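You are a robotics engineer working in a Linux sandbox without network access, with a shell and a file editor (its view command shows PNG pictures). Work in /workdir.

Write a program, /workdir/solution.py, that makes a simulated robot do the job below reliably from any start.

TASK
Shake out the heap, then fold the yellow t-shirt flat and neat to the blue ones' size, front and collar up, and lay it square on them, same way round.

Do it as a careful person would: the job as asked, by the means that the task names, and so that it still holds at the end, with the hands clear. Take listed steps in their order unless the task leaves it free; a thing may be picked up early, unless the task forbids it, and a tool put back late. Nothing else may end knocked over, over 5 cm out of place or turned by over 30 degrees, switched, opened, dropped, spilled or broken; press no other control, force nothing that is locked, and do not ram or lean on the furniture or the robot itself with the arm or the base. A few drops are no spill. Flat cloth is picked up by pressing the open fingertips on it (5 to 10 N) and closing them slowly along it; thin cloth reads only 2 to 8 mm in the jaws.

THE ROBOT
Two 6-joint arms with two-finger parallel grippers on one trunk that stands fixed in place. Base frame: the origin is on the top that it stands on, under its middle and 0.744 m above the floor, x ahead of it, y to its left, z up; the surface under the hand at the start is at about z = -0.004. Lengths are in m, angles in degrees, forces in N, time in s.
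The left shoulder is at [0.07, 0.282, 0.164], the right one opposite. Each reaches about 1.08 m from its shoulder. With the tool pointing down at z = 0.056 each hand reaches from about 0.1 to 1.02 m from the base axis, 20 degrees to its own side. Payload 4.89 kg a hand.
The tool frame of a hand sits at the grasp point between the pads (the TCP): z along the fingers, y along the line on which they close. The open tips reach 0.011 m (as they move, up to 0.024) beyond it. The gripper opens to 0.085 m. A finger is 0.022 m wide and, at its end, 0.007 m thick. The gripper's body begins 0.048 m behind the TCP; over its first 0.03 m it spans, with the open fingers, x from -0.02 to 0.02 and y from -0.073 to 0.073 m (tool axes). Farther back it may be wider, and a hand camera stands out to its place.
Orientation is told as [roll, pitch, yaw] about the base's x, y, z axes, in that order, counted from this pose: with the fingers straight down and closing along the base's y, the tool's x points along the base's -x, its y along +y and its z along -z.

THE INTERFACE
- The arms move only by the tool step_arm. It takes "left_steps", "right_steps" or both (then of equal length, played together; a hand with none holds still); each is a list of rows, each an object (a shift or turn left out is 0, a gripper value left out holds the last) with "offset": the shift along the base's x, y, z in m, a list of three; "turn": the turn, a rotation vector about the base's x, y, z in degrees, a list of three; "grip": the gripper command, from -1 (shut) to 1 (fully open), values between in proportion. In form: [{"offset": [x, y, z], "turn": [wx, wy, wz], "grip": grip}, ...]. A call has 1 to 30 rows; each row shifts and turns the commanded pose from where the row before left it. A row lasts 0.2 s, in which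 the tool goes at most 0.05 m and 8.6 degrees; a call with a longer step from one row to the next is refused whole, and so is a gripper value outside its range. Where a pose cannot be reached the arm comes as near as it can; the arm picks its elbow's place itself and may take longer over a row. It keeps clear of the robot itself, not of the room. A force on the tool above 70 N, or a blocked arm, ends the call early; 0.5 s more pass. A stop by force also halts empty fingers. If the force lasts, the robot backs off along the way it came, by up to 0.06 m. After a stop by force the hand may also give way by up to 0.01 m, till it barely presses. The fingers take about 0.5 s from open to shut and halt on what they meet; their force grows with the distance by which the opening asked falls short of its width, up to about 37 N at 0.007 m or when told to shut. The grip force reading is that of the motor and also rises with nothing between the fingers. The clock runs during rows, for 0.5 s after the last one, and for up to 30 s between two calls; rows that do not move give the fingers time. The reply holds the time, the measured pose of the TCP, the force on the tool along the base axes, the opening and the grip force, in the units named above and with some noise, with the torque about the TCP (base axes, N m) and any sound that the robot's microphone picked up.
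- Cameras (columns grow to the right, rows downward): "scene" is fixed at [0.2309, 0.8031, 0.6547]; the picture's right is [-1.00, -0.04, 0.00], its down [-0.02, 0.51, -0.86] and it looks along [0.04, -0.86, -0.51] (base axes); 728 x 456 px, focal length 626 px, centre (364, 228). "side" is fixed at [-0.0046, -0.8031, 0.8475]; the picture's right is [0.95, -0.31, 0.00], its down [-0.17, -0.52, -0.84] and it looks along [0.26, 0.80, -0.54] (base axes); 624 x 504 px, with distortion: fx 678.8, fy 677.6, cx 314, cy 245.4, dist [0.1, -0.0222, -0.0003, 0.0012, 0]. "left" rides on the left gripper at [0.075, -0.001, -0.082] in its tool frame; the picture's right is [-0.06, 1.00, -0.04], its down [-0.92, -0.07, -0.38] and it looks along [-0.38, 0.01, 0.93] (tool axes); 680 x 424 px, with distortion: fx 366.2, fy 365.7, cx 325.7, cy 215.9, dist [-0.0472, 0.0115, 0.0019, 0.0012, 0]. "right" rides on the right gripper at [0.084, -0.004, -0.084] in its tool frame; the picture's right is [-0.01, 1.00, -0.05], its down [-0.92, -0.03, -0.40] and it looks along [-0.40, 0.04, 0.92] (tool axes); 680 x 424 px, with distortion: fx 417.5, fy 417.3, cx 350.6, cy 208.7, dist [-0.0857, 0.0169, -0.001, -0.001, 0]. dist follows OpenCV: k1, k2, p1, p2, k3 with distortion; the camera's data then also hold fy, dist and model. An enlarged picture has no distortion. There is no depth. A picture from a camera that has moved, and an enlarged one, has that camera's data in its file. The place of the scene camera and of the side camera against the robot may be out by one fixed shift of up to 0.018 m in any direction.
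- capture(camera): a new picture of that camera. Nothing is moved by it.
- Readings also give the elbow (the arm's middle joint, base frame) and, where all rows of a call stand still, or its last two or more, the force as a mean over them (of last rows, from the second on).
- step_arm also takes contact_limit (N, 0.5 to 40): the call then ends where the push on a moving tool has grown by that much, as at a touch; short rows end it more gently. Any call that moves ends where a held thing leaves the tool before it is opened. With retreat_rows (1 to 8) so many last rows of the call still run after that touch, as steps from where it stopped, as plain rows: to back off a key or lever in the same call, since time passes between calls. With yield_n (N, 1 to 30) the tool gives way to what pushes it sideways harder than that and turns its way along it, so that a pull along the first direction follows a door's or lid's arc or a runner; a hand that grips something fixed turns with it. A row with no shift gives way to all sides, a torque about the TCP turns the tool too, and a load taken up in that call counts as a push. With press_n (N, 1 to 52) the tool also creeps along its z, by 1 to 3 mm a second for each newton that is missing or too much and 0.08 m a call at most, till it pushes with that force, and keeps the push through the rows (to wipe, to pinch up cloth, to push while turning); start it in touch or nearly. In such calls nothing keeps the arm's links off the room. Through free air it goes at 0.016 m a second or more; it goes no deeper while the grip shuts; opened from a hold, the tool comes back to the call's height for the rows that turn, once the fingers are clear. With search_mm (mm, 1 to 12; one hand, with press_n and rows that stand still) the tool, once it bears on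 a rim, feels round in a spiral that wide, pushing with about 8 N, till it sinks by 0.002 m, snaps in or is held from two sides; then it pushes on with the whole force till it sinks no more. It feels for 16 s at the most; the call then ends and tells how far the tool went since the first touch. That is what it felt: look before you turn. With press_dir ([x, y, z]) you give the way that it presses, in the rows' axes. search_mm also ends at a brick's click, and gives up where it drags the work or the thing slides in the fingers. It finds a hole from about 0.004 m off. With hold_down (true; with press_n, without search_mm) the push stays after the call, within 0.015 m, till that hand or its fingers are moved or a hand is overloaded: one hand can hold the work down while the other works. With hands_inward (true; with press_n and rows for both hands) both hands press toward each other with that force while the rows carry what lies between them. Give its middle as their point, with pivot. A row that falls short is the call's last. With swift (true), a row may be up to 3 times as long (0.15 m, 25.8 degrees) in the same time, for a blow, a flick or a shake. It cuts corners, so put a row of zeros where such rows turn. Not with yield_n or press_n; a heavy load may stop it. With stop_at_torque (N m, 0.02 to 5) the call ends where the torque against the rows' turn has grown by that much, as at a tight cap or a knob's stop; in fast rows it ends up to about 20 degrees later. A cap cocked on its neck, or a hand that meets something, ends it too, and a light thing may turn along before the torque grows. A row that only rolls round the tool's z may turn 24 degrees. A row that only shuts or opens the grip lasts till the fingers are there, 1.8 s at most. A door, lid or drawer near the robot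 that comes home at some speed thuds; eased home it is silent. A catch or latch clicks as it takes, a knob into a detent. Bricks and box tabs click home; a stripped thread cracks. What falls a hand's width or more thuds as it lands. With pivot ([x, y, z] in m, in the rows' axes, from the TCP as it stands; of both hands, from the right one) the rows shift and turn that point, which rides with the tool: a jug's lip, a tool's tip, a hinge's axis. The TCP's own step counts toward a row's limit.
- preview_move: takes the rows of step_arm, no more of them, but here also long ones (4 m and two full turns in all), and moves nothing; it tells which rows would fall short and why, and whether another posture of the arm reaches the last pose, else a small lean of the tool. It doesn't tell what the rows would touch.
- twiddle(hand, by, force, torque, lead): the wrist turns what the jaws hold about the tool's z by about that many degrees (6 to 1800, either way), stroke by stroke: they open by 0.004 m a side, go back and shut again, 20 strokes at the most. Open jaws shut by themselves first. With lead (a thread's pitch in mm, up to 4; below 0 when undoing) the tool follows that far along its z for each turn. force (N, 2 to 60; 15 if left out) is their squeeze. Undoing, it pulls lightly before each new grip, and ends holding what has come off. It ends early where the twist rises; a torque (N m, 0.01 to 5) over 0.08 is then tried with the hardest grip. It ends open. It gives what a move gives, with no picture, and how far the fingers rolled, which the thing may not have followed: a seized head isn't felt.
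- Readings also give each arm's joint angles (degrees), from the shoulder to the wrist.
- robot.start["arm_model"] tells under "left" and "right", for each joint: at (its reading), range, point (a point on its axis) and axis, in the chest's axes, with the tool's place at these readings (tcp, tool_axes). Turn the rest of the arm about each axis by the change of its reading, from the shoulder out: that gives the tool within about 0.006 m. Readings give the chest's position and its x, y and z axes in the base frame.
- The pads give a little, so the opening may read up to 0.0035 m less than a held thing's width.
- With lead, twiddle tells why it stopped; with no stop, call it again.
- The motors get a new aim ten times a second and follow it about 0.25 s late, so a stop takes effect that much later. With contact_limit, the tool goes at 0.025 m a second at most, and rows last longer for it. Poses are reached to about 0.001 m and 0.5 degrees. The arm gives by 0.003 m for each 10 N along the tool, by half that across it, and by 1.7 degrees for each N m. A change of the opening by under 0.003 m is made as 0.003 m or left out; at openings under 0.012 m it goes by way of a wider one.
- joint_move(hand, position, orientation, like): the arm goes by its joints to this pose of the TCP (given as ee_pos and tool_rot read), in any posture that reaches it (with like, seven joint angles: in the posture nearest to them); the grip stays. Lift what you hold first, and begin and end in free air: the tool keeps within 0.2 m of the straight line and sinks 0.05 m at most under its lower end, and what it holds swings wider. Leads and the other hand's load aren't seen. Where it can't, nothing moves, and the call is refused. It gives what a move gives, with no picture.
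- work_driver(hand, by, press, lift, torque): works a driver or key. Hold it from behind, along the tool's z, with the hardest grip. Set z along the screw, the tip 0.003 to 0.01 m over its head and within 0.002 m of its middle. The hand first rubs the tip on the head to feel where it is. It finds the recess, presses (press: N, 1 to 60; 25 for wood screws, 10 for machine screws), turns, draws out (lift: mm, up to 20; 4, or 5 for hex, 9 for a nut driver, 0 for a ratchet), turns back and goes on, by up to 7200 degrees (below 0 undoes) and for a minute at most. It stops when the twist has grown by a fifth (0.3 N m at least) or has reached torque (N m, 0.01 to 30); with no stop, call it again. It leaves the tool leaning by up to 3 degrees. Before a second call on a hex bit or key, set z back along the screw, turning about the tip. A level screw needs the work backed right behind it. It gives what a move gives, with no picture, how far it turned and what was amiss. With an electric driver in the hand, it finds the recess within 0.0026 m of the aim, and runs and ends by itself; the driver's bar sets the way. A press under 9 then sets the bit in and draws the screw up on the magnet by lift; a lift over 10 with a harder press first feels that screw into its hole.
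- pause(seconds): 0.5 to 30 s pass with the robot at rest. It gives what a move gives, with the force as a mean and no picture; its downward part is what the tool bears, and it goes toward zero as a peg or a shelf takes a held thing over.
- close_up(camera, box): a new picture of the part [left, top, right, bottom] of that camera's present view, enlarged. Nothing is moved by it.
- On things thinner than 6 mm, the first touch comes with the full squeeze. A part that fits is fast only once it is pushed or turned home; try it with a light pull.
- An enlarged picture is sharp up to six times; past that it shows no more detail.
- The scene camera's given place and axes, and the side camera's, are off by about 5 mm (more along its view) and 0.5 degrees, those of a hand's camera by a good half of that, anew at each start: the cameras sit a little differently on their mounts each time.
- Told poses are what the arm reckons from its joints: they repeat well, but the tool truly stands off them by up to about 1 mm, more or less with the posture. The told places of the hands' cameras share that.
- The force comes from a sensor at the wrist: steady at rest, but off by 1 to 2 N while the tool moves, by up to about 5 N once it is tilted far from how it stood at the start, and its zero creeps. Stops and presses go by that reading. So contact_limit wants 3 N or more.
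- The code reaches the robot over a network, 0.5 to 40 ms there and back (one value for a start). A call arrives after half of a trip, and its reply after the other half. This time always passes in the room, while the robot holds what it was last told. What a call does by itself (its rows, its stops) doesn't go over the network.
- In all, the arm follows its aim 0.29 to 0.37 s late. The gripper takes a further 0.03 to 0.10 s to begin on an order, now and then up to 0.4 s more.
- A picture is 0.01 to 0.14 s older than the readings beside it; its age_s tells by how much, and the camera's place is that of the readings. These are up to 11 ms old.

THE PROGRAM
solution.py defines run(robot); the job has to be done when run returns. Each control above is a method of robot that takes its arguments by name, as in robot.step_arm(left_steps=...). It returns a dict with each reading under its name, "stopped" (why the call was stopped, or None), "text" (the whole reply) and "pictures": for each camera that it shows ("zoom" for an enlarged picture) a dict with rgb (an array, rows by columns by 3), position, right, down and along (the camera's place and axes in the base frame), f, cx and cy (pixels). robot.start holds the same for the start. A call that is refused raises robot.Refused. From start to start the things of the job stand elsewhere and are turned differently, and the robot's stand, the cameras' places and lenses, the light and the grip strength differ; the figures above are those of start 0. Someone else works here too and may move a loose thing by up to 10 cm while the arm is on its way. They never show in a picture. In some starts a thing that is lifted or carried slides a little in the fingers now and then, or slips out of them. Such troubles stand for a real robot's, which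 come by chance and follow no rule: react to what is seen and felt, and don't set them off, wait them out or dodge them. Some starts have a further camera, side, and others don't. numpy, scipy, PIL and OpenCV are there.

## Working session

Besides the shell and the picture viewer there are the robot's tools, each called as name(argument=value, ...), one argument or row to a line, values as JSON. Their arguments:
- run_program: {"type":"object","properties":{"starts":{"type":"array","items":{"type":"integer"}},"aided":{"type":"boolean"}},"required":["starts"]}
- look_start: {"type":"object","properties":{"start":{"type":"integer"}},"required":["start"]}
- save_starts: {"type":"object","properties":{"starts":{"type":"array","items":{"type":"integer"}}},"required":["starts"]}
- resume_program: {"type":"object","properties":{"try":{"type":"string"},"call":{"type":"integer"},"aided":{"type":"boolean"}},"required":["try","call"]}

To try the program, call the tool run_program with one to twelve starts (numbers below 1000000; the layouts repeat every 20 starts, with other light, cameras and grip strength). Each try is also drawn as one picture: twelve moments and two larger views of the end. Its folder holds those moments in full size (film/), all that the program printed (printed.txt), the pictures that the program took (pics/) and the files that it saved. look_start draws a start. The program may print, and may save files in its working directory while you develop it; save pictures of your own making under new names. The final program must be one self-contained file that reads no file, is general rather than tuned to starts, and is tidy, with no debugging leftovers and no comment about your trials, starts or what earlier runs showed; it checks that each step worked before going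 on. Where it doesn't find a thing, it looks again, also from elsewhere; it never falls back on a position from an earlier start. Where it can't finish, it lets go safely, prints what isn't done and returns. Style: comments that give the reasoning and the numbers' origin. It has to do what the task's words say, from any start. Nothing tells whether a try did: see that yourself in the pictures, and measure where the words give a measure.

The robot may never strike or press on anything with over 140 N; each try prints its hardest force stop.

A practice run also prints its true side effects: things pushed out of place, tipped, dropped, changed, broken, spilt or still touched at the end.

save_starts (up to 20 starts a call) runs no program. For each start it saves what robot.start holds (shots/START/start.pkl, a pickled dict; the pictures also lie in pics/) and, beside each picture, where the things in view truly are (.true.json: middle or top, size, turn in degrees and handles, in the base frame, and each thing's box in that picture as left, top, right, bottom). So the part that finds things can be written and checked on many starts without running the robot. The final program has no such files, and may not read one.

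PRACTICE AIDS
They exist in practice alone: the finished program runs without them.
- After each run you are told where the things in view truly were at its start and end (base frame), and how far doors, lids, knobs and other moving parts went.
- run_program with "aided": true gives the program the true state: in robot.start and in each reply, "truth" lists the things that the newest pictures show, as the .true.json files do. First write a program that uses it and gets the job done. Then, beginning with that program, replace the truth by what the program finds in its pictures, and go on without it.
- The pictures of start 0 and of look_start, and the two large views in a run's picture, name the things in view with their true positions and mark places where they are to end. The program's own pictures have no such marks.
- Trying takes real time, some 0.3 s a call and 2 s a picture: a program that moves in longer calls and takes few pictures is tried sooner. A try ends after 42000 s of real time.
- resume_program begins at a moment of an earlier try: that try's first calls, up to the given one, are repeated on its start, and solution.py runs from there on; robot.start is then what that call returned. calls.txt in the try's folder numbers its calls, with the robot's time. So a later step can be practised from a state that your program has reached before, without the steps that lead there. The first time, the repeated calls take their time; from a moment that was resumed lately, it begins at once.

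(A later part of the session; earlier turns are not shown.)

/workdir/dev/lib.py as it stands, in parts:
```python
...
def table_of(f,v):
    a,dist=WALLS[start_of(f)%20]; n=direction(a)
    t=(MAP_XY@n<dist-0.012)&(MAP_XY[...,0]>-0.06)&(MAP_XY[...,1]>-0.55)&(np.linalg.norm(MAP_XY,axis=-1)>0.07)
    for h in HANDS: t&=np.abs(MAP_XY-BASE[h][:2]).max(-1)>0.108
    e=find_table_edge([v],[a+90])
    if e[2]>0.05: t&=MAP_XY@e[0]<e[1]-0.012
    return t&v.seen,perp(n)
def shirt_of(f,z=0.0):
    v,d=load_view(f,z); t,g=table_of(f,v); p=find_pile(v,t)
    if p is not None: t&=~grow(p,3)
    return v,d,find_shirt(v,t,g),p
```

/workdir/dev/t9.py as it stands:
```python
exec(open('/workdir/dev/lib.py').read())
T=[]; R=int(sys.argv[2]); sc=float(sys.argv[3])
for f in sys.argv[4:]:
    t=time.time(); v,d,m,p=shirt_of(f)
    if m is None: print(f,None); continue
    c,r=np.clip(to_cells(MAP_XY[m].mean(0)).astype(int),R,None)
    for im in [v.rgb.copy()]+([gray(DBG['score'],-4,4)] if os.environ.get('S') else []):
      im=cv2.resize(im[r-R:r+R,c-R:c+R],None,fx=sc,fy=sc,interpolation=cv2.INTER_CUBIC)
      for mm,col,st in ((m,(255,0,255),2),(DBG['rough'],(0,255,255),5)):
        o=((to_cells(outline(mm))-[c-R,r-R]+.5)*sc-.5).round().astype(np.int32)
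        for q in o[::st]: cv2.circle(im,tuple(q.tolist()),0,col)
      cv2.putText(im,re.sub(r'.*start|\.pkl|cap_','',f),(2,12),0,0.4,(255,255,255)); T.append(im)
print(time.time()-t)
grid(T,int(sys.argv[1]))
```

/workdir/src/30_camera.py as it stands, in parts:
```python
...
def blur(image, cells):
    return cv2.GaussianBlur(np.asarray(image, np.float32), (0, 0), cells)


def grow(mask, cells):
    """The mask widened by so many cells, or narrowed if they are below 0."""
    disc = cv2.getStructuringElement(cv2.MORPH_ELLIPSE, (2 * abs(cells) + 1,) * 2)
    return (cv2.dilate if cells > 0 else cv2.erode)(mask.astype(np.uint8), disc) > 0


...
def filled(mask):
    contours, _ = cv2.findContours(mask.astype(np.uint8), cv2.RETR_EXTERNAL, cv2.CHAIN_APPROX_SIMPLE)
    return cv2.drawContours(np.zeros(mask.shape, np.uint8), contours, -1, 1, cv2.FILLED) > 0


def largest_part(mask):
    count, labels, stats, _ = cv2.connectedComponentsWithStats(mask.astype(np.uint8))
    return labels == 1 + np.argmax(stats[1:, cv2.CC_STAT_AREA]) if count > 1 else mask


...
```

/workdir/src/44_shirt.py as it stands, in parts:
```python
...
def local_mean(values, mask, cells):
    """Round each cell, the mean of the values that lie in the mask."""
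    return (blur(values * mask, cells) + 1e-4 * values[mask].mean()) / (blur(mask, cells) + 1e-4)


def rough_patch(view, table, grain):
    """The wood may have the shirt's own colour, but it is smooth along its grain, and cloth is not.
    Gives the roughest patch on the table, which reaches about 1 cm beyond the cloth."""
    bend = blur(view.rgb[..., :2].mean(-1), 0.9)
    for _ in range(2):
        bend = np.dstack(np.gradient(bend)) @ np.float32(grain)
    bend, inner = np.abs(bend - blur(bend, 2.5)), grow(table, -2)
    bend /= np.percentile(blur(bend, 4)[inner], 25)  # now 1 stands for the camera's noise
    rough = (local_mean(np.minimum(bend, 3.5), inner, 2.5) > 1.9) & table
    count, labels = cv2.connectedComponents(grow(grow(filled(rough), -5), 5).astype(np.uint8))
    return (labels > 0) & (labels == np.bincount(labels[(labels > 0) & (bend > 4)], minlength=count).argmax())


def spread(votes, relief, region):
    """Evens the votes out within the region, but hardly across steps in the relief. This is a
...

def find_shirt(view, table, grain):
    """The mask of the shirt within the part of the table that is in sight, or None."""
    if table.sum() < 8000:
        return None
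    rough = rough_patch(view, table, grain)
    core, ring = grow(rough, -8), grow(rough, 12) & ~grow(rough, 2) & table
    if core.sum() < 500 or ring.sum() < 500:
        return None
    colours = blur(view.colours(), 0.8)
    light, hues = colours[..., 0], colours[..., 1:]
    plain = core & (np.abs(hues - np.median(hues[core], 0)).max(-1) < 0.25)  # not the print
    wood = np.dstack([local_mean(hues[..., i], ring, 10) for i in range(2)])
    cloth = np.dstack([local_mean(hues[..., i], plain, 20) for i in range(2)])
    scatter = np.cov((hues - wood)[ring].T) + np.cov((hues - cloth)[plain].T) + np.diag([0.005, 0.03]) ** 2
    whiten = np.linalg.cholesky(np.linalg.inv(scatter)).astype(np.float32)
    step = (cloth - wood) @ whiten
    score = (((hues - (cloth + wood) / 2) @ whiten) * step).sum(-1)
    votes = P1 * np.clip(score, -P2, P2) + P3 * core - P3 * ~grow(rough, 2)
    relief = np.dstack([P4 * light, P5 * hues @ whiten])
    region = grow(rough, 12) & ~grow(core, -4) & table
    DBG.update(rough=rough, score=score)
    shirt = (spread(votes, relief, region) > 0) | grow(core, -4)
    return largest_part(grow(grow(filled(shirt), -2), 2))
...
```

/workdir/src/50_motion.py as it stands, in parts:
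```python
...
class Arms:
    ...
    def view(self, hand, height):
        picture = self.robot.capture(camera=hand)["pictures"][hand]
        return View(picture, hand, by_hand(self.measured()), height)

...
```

View /workdir/my/m.png

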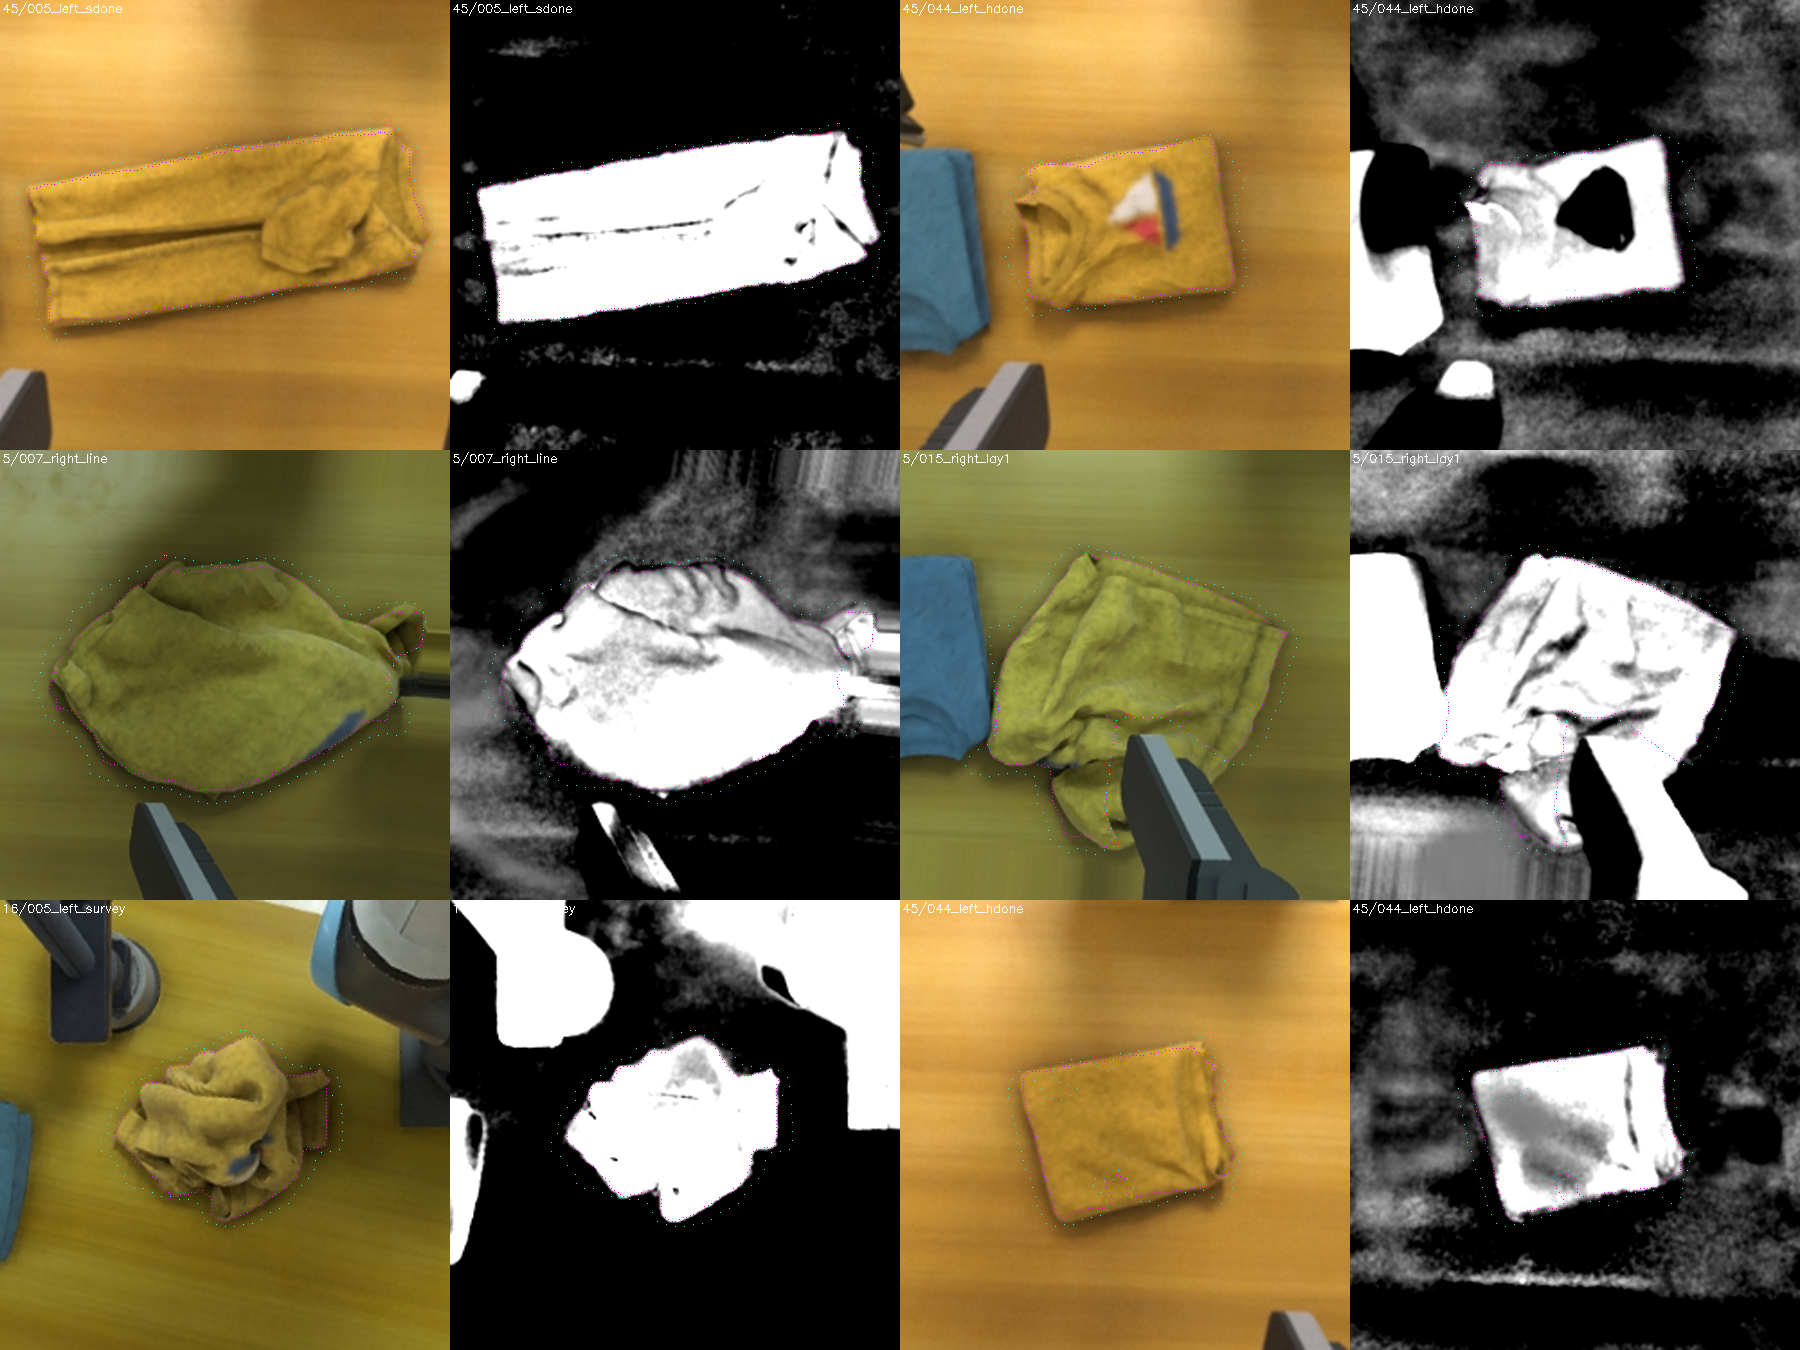

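```bash
cd /workdir && cat > dev/t12.py <<'EOF'
exec(open('/workdir/dev/lib.py').read())
# texture contrast by filter: low percentile inside the cloth against high percentile on the wood
fs=sorted(glob.glob('runs/005*/*t_lay2.pkl')+glob.glob('runs/00[789]*/*t_*done.pkl')+glob.glob('runs/01*/*t_[hs]done.pkl'))
res=[]
for f in fs:
    v,d,m,p=shirt_of(f)
    if m is None: continue
    t,g=table_of(f,v)
    if p is not None: t&=~grow(p,3)
    along=lambda a: np.dstack(np.gradient(a))@np.float32(g)
    L=v.rgb[...,:2].mean(-1); row=[]
    for s,order,hp in ((0.9,2,2.5),(0.9,1,3),(1.3,2,3),(1.8,2,4),(1.3,1,5),(1.3,2,0),(1.8,2,0)):
        b=blur(L,s)
        for _ in range(order): b=along(b)
        b=np.abs(b-blur(b,hp) if hp else b); inner=grow(t,-2); b/=np.percentile(blur(b,4)[inner],25)
        r=local_mean(np.minimum(b,3.5),inner,2.5)
        row+=[f'{np.percentile(r[grow(m,-3)],2):.2f}/{np.percentile(r[grow(t,-6)&~grow(m,10)&grow(m,40)],97):.2f}']
    print(f[5:45].ljust(42),*row)
EOF
python3 dev/t12.py
```

```text
005_start0/cap_025_right_lay2.pkl          1.66/1.39 1.77/1.41 1.82/1.55 1.85/1.91 1.86/2.15 1.80/1.77 1.82/2.29
005_start13/cap_024_left_lay2.pkl          1.95/1.57 2.24/1.89 2.17/1.87 2.44/2.43 2.43/2.97 2.24/2.44 2.47/3.13
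005_start13/cap_025_right_lay2.pkl         1.89/1.56 2.00/1.68 1.98/1.82 2.06/2.32 2.09/2.27 2.00/2.35 2.03/3.01
005_start15/cap_024_left_lay2.pkl          2.28/2.41 2.46/2.98 2.47/2.91 2.57/3.23 2.54/3.37 2.47/3.32 2.50/3.47
005_start15/cap_025_right_lay2.pkl         2.30/1.95 2.41/2.30 2.44/2.49 2.43/2.97 2.44/2.99 2.39/3.11 2.42/3.38
005_start17/cap_026_left_lay2.pkl          1.19/2.05 1.34/2.38 1.41/2.29 1.68/2.68 1.32/2.71 1.11/2.64 1.25/2.85
005_start17/cap_027_right_lay2.pkl         1.15/2.90 1.46/2.95 1.36/3.16 1.59/3.22 1.61/3.25 1.39/3.27 1.52/3.39
005_start19/cap_024_left_lay2.pkl          1.78/1.59 2.14/1.67 2.03/1.76 2.25/2.08 2.36/2.37 2.06/1.87 2.17/2.40
005_start19/cap_025_right_lay2.pkl         2.19/1.57 2.48/1.80 2.42/1.81 2.49/2.19 2.63/2.54 2.41/1.98 2.43/2.46
005_start25/cap_024_left_lay2.pkl          2.37/2.05 2.65/2.64 2.57/2.39 2.72/2.76 2.71/3.13 2.65/2.75 2.70/3.01
005_start25/cap_025_right_lay2.pkl         2.21/1.93 2.45/1.95 2.43/2.15 2.32/2.30 2.36/2.34 2.38/2.14 2.12/2.22
005_start33/cap_024_left_lay2.pkl          2.23/2.24 2.43/2.46 2.30/2.51 2.44/2.81 2.51/2.80 2.44/2.70 2.49/3.04
005_start35/cap_024_left_lay2.pkl          1.91/1.65 2.12/2.23 2.09/2.08 2.32/2.79 2.18/3.00 2.25/2.79 2.36/3.11
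005_start35/cap_025_right_lay2.pkl         2.47/1.50 2.58/1.63 2.61/1.73 2.70/2.20 2.60/2.82 2.69/1.79 2.72/2.46
005_start45/cap_026_left_lay2.pkl          1.86/1.51 2.02/1.63 2.08/1.75 2.13/2.28 2.13/2.54 2.06/2.23 2.10/2.95
005_start45/cap_027_right_lay2.pkl         1.87/1.40 1.95/1.54 2.03/1.60 2.00/2.18 1.99/2.49 2.01/2.16 1.90/2.86
005_start5/cap_024_left_lay2.pkl           2.13/1.62 2.32/1.81 2.30/1.93 2.45/2.38 2.55/2.68 2.40/2.16 2.56/2.93
005_start53/cap_026_left_lay2.pkl          1.78/1.69 2.10/2.13 2.10/2.19 2.43/2.95 2.48/2.97 2.19/2.29 2.29/2.94
005_start53/cap_027_right_lay2.pkl         1.98/1.57 2.18/2.04 2.19/1.96 2.38/2.65 2.49/3.03 2.36/2.64 2.52/3.14
005_start6/cap_024_left_lay2.pkl           1.61/1.55 1.82/1.63 1.81/1.78 2.03/2.22 2.09/2.43 1.91/1.87 2.05/2.49
005_start6/cap_025_right_lay2.pkl          1.61/2.64 1.83/2.91 1.85/2.92 2.06/3.16 2.01/3.18 1.79/3.01 1.97/3.22
007_start45/cap_015_left_hemdone.pkl       1.74/1.48 1.91/1.67 1.90/1.75 1.88/2.32 2.02/2.36 1.91/2.28 1.85/3.06
007_start45/cap_027_left_shdone.pkl        1.68/1.47 1.85/1.73 1.86/1.77 1.89/2.37 1.97/2.42 1.91/2.36 1.85/3.02
007_start45/cap_040_left_ldone.pkl         1.71/1.42 1.95/1.64 1.94/1.73 2.11/2.33 2.11/2.36 1.97/2.35 2.11/3.06
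007_start45/cap_053_left_rdone.pkl         1.81/1.55 2.04/1.78 2.02/1.85 2.19/2.38 2.17/2.44 2.06/2.41 2.20/3.17
007_start45/cap_066_left_hdone.pkl         1.97/1.71 2.16/1.91 2.13/2.10 2.25/2.61 2.32/2.64 2.17/2.74 2.23/3.38
008_start45/cap_015_left_hemdone.pkl       1.67/1.46 1.90/1.67 1.85/1.73 1.92/2.34 2.05/2.37 1.89/2.30 1.93/3.11
008_start45/cap_028_left_ldone.pkl         1.67/1.54 1.92/1.81 1.87/1.86 1.94/2.36 2.06/2.43 1.96/2.23 2.01/2.97
008_start45/cap_041_left_rdone.pkl         1.68/1.50 1.89/1.82 1.78/1.80 1.91/2.41 1.98/2.58 1.82/2.41 1.92/3.09
008_start45/cap_054_left_hdone.pkl         1.69/1.65 1.94/1.94 1.86/2.11 2.03/2.77 2.07/2.72 1.91/2.68 2.12/3.25
009_start45/cap_005_left_flatdone.pkl      1.74/1.59 1.96/1.83 1.93/1.92 1.90/2.46 2.06/2.46 1.93/2.39 1.87/3.06
009_start45/cap_018_left_s1done.pkl        1.89/1.55 2.07/1.89 2.05/1.88 2.15/2.43 2.18/2.59 2.09/2.43 2.10/3.15
009_start45/cap_031_left_s-1done.pkl       1.78/1.54 2.08/1.75 1.93/1.82 2.15/2.45 2.17/2.47 2.00/2.53 2.11/3.17
009_start45/cap_044_left_hdone.pkl         1.76/1.63 1.89/1.90 1.91/1.91 2.01/2.45 2.06/2.75 1.90/2.18 1.94/2.77
009_start45/cap_061_right_tdone.pkl        2.00/1.65 2.30/1.92 2.32/1.99 2.56/2.74 2.45/2.89 2.41/2.75 2.58/3.22
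010_start45/cap_044_left_hdone.pkl         1.91/1.66 2.10/1.91 2.08/2.04 2.25/2.59 2.33/2.55 2.12/2.88 2.13/3.40
011_start45/cap_005_left_sdone.pkl         1.89/1.66 2.21/1.91 2.11/1.98 2.21/2.45 2.21/2.63 2.09/2.73 2.13/3.26
011_start45/cap_018_left_hdone.pkl         2.02/1.66 2.18/2.01 2.22/2.05 2.26/2.69 2.36/2.84 2.22/2.50 2.21/3.03
```

```bash
cd /workdir && python3 - <<'EOF'
s=open('src/44_shirt.py').read()
a=s.index('def find_shirt')
s=s[:a]+'''def cloth_evidence(hues, cloth, wood):
    """For each cell, the log odds that its hue is that of the nearby cloth, not the nearby wood."""
    cloth = cloth & (np.abs(hues - np.median(hues[cloth], 0)).max(-1) < 0.25)  # leaves out the print
    cloth_hue = np.dstack([local_mean(hues[..., i], cloth, 20) for i in range(2)])
    wood_hue = np.dstack([local_mean(hues[..., i], wood, 10) for i in range(2)])
    scatter = np.cov((hues - wood_hue)[wood].T) + np.cov((hues - cloth_hue)[cloth].T) + np.diag([0.005, 0.03]) ** 2
    whiten = np.linalg.cholesky(np.linalg.inv(scatter)).astype(np.float32)
    return (((hues - (cloth_hue + wood_hue) / 2) @ whiten) * ((cloth_hue - wood_hue) @ whiten)).sum(-1), hues @ whiten


def find_shirt(view, table, grain):
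    """The mask of the shirt within the part of the table that is in sight, or None."""
    if table.sum() < 8000:
        return None
    rough = rough_patch(view, table, grain)
    colours = blur(view.colours(), 0.8)
    core, outer = grow(rough, -8), grow(rough, 2)
    for _ in range(2):
        ring = grow(outer, 12) & ~outer & table
        if core.sum() < 500 or ring.sum() < 500:
            return None
        evidence, hues = cloth_evidence(colours[..., 1:], core, ring)
        votes = P1 * np.clip(evidence, -P2, P2) + 0.08 * core - P3 * ~outer
        deep = grow(core, -4)
        shirt = deep | (spread(votes, np.dstack([P4 * colours[..., 0], P5 * hues]), grow(outer, 16) & ~deep & table) > 0)
        shirt = largest_part(grow(grow(filled(shirt), -2), 2))
        core, outer = grow(shirt, -5), grow(shirt, 4) | outer
    DBG.update(rough=rough, score=evidence)
    return shirt
P1, P2, P3, P4, P5 = 0.01, 6, 0.03, 60, 2
DBG = {}
'''
s=s.replace("grow(grow(filled(rough), -5), 5)","grow(grow(filled(grow(grow(rough, 2), -2)), -5), 5)")
open('src/44_shirt.py','w').write(s)
s=open('dev/t9.py').read()
s=s.replace("((m,(255,0,255),2),(DBG['rough'],(0,255,255),5))","((m,(255,0,255),1),(DBG['rough'],(0,255,255),3))")
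open('dev/t9.py','w').write(s)
EOF
python3 dev/t9.py 5 150 1.3 runs/005*/*t_lay2.pkl
```

```text
runs/005_start0/cap_024_left_lay2.pkl None
runs/005_start33/cap_025_right_lay2.pkl None
runs/005_start5/cap_025_right_lay2.pkl None
0.5861301422119141
```

View /workdir/my/m.png

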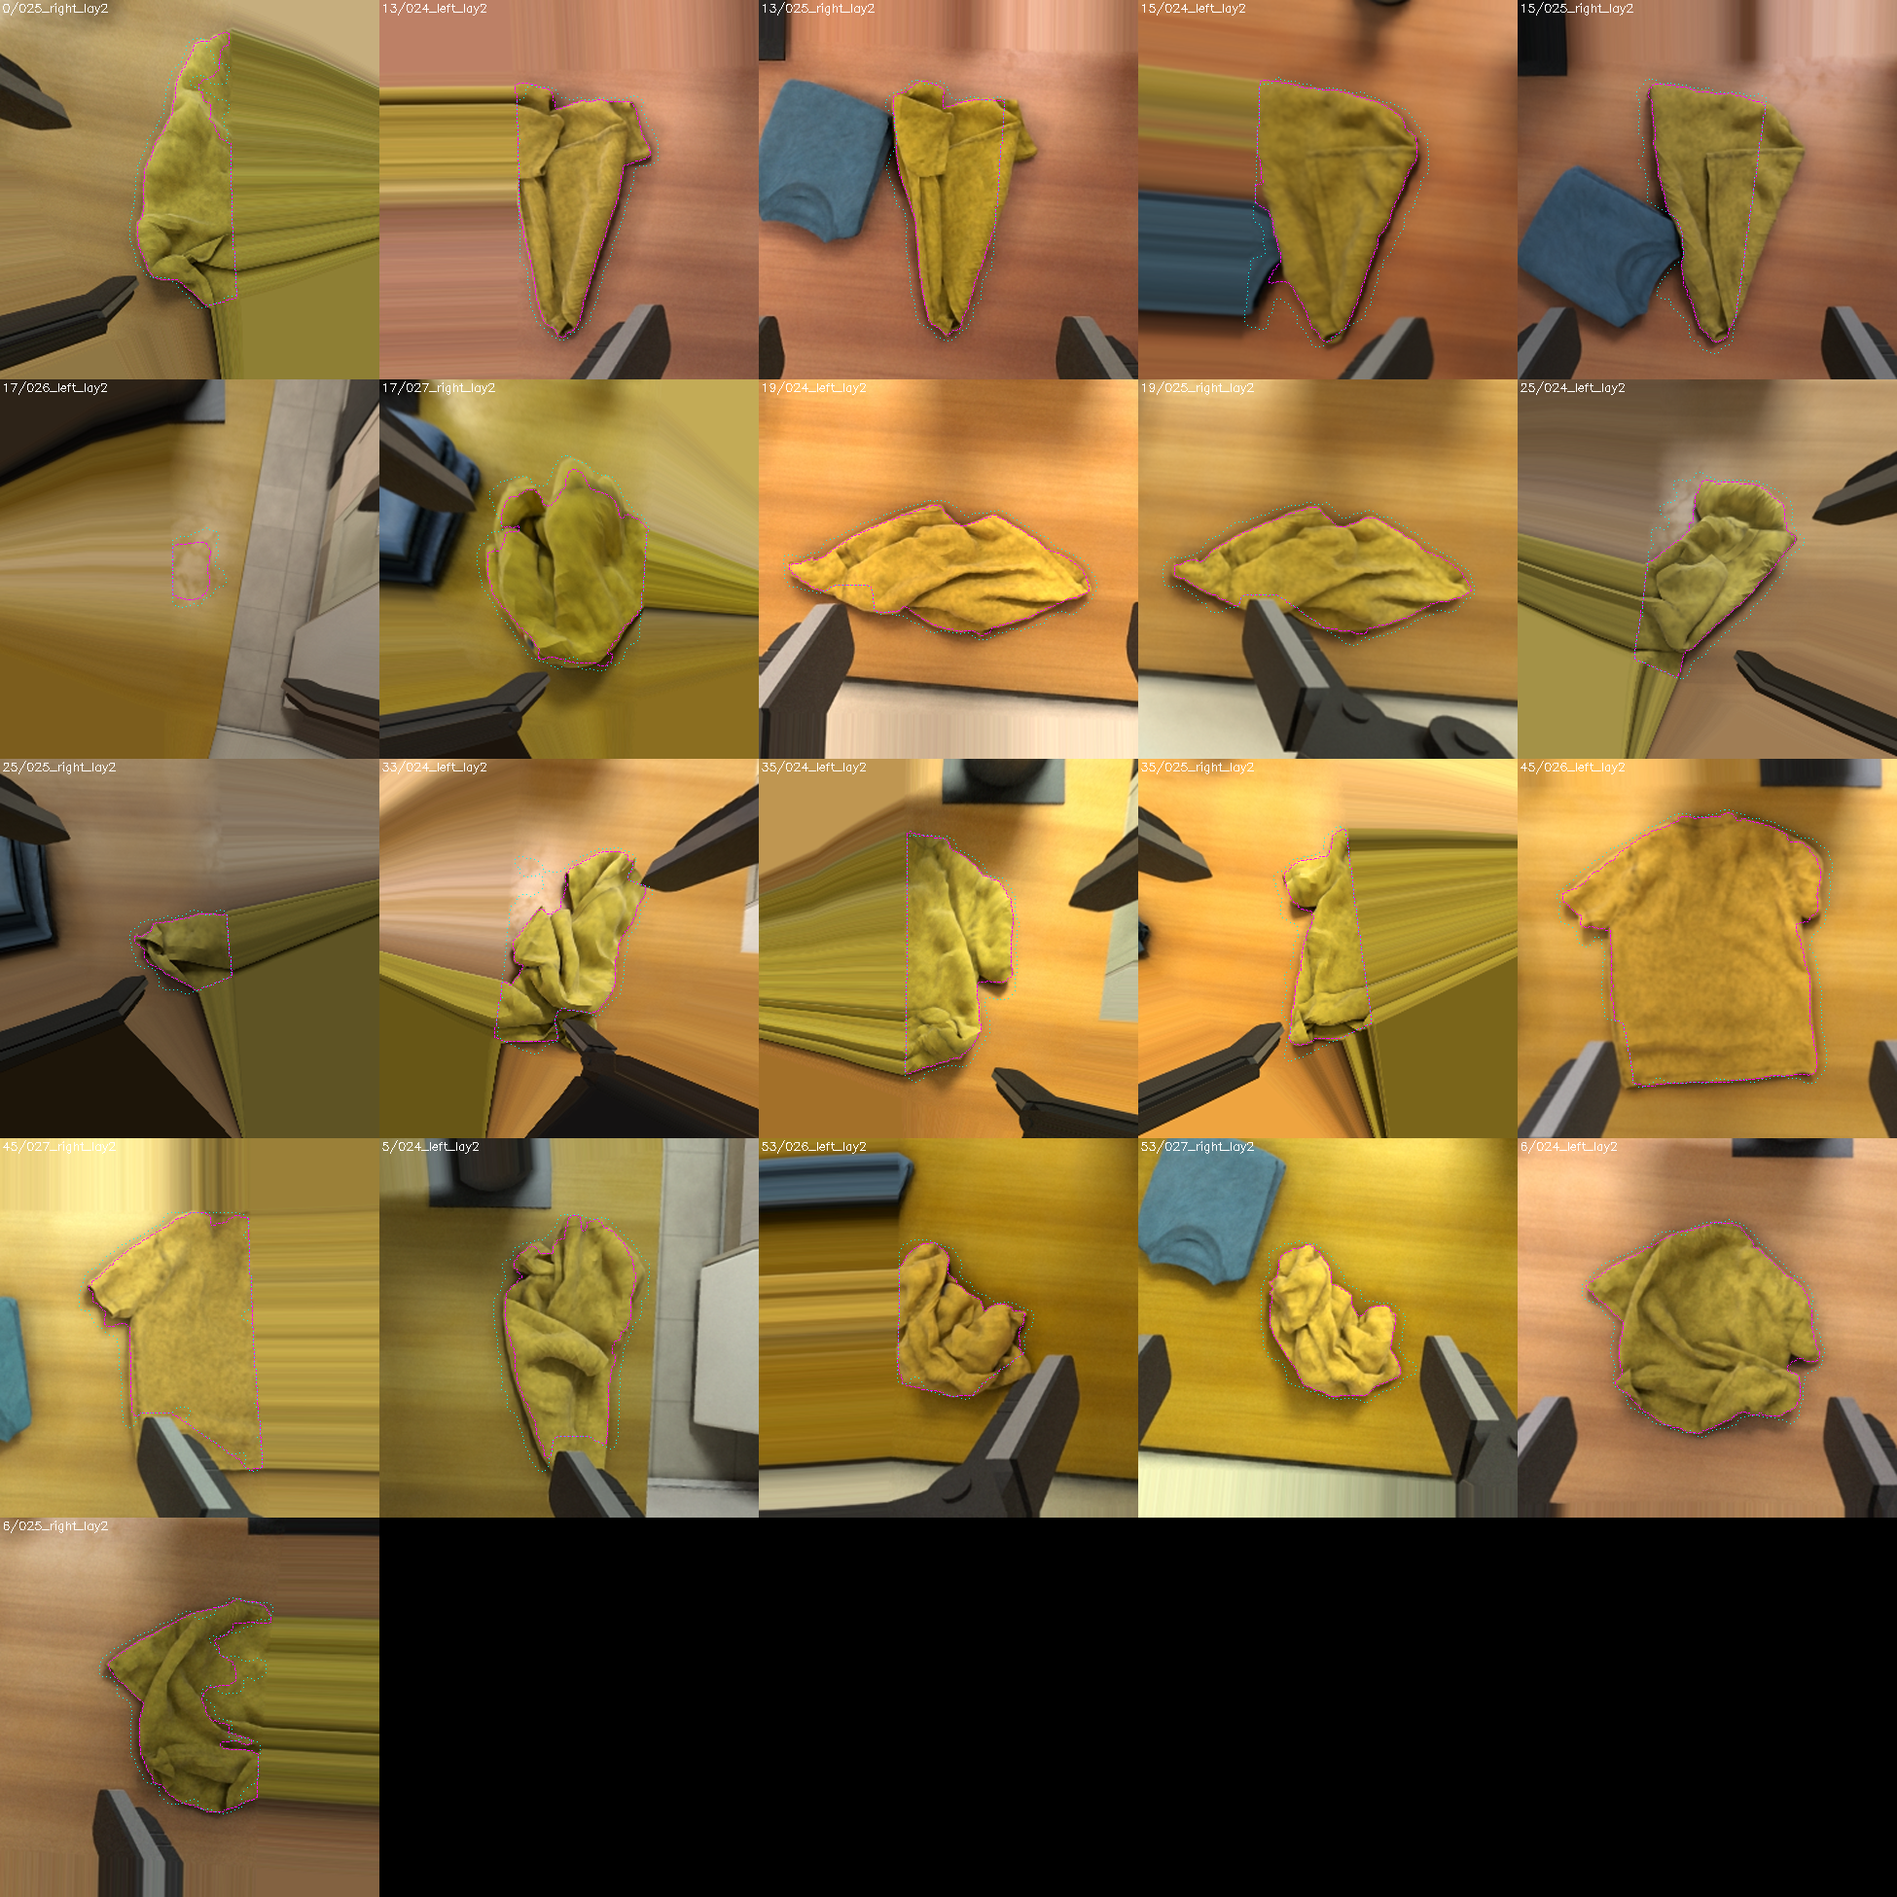

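```bash
cd /workdir && sed -i 's/core, outer = grow(rough, -8), grow(rough, 2)/core, outer = grow(rough, -8), grow(filled(grow(rough, 12)), -10)/' src/44_shirt.py && which gcc cc g++ clang tcc; python3 -c "import numba" ; python3 dev/t9.py 5 150 1.25 runs/005*/*t_lay1.pkl; cat dev/e5.py | head -60
```

```text
runs/005_start35/cap_014_left_lay1.pkl None
runs/005_start6/cap_014_left_lay1.pkl None
0.5325107574462891
def fold_track(edge, out, point, inward, z0, inset=0.01, land=0.014, lean=45, close=None):
    """edge: point on the cloth's rim; out: closing direction; the fold passes through point, inward is its normal."""
    edge = np.array(edge); d = (point - edge) @ inward; foot = edge + d * inward
    grip = edge - inset * out
    foot = grip + ((point - grip) @ inward) * inward
    r = d - 0.018; yaw = heading(out) - 90; end_yaw = yaw + wrap(heading(-inward) - heading(out))
    T = [pose(grip, z0 - 0.002, yaw)]
    for s, z, l, k in ((-0.6, 0.55, 0, 0.3), (0.1, 0.75, 0.35, 0.7), (0.7, 0.4, 0.8, 1), (1 - 0.008 / r, 0, 1, 1)):
        T.append(pose(foot + s * r * inward, z0 + land + z * r, yaw + (end_yaw - yaw) * k * 0, l * lean * inward))
    return np.array(T)
def look_at(b, robot, target, tag):
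    c = []
    for h in HANDS:
        for z in (0.62, 0.54):
            for dx, dy in itertools.product((-0.15, 0, 0.15), repeat=2):
                c.append((math.hypot(dx, dy) + 0.7 - z, h, b.look_pose(h, np.array([target[0] + dx, target[1] + dy, z]), np.array(target), heading(b.room.wall_normal))))
    for _, h, p in sorted(c, key=lambda a: a[0]):
        if b.room.arm_clearance(h, p)[1][0] > 0.01:
            s = with_idle_hand(b.room, h, [p], b.stance, 0.15)
            if s is not None: break
    b.travel(s[0], 0.12, {h: 0.085}); robot.snap(tag, h)
def setup(robot):
    robot = Proxy(robot); st = pickle.load(open('/workdir/shots/5/start.pkl', 'rb'))
    robot.last = robot.pause(seconds=0.5); robot.start = dict(robot.last, pictures={h: robot.capture(h)['pictures'][h] for h in HANDS}); robot.start['pictures'].update(scene=1, side=1)
    b = Hands(robot); b.room = Room(direction(-2.5), 0.739); b.room.table_z = ZT
    return robot, b
ZT = -0.0035

def lay_tracks(grips, outs, width, length, end, d, z0, extra=0.02, top=None):
    """grips[0] ends up to the left of the drag direction d."""
    T = []; across0 = heading(grips[0] - grips[1]); mid0 = (grips[0] + grips[1]) / 2
    turn = wrap(heading(perp(d)) - across0); top = top or length + 0.04
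    for g, o, s in zip(grips, outs, (1, -1)):
        yaw = heading(o) - 90; yaw1 = yaw + wrap(across0 - yaw, 180); side = s * width / 2 * perp(d)
        start = end - (length + extra) * d
        w0 = min(width, np.linalg.norm(grips[0] - grips[1]))
        T.append(np.array([pose(g, z0 - 0.002, yaw), pose(mid0 + s * w0 / 2 * direction(across0), z0 + 0.12, (yaw + yaw1) / 2),
                           pose((mid0 + start) / 2 + s * w0 / 2 * direction(across0 + turn / 2), z0 + top * 0.85, yaw1 + turn / 2),
                           pose(start + side, z0 + top, yaw1 + turn),
                           pose((start + end) / 2 + side, z0 + top / 2 + 0.02, yaw1 + turn, 15 * d),
                           pose(end + side, z0 + 0.012, yaw1 + turn, 35 * d)]))
    return T
W = 0.088
def ops(a, u):
    n = perp(u); P = lambda s, t: a + s * u + t * n; out = []
    for sd in (1, -1):
        out.append([fold_track(P(0.405, sd * 0.15), sd * n, P(0, sd * W), -sd * n, ZT), fold_track(P(0.125, sd * 0.235), sd * n, P(0, sd * W), -sd * n, ZT)])
    out.append([fold_track(P(0.015, s * 0.072), -u, P(0.212, 0), u, ZT, land=0.03) for s in (1, -1)])
    return out

def frame(t):
    c = np.array(t['own_corners'])[:, :2]; neck = np.array(t['neck'][:2]); u = unit(c[:2].mean(0) - neck)
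    return neck - 0.009 * u, u, c
def hem_relay(t, c, th):
    a, u, K = frame(t); n = perp(u); G = sorted(K[:2], key=lambda p: -p @ n); O = [unit(u + n), unit(u - n)]
    return lay_tracks([g - 0.002 * o for g, o in zip(G, O)], O, 0.278, 0.41, np.array(c) + 0.19 * direction(th), direction(th), ZT)
def shoulder_relay(a, u, c, th):
    n = perp(u); G = [a + 0.052 * u + s * 0.128 * n for s in (-1, 1)]; O = [unit(-u + s * 0.5 * n) for s in (-1, 1)]
    return lay_tracks(G, O, 0.255, 0.365, np.array(c) - 0.15 * direction(th), -direction(th), ZT)
def do_lay(b, robot, tr, tag):which: no gcc in (/usr/local/sbin:/usr/local/bin:/usr/sbin:/usr/bin:/sbin:/bin)
which: no cc in (/usr/local/sbin:/usr/local/bin:/usr/sbin:/usr/bin:/sbin:/bin)
which: no g++ in (/usr/local/sbin:/usr/local/bin:/usr/sbin:/usr/bin:/sbin:/bin)
which: no clang in (/usr/local/sbin:/usr/local/bin:/usr/sbin:/usr/bin:/sbin:/bin)
which: no tcc in (/usr/local/sbin:/usr/local/bin:/usr/sbin:/usr/bin:/sbin:/bin)
Traceback (most recent call last):
  File "<string>", line 1, in <module>
    import numba
ModuleNotFoundError: No module named 'numba'
```

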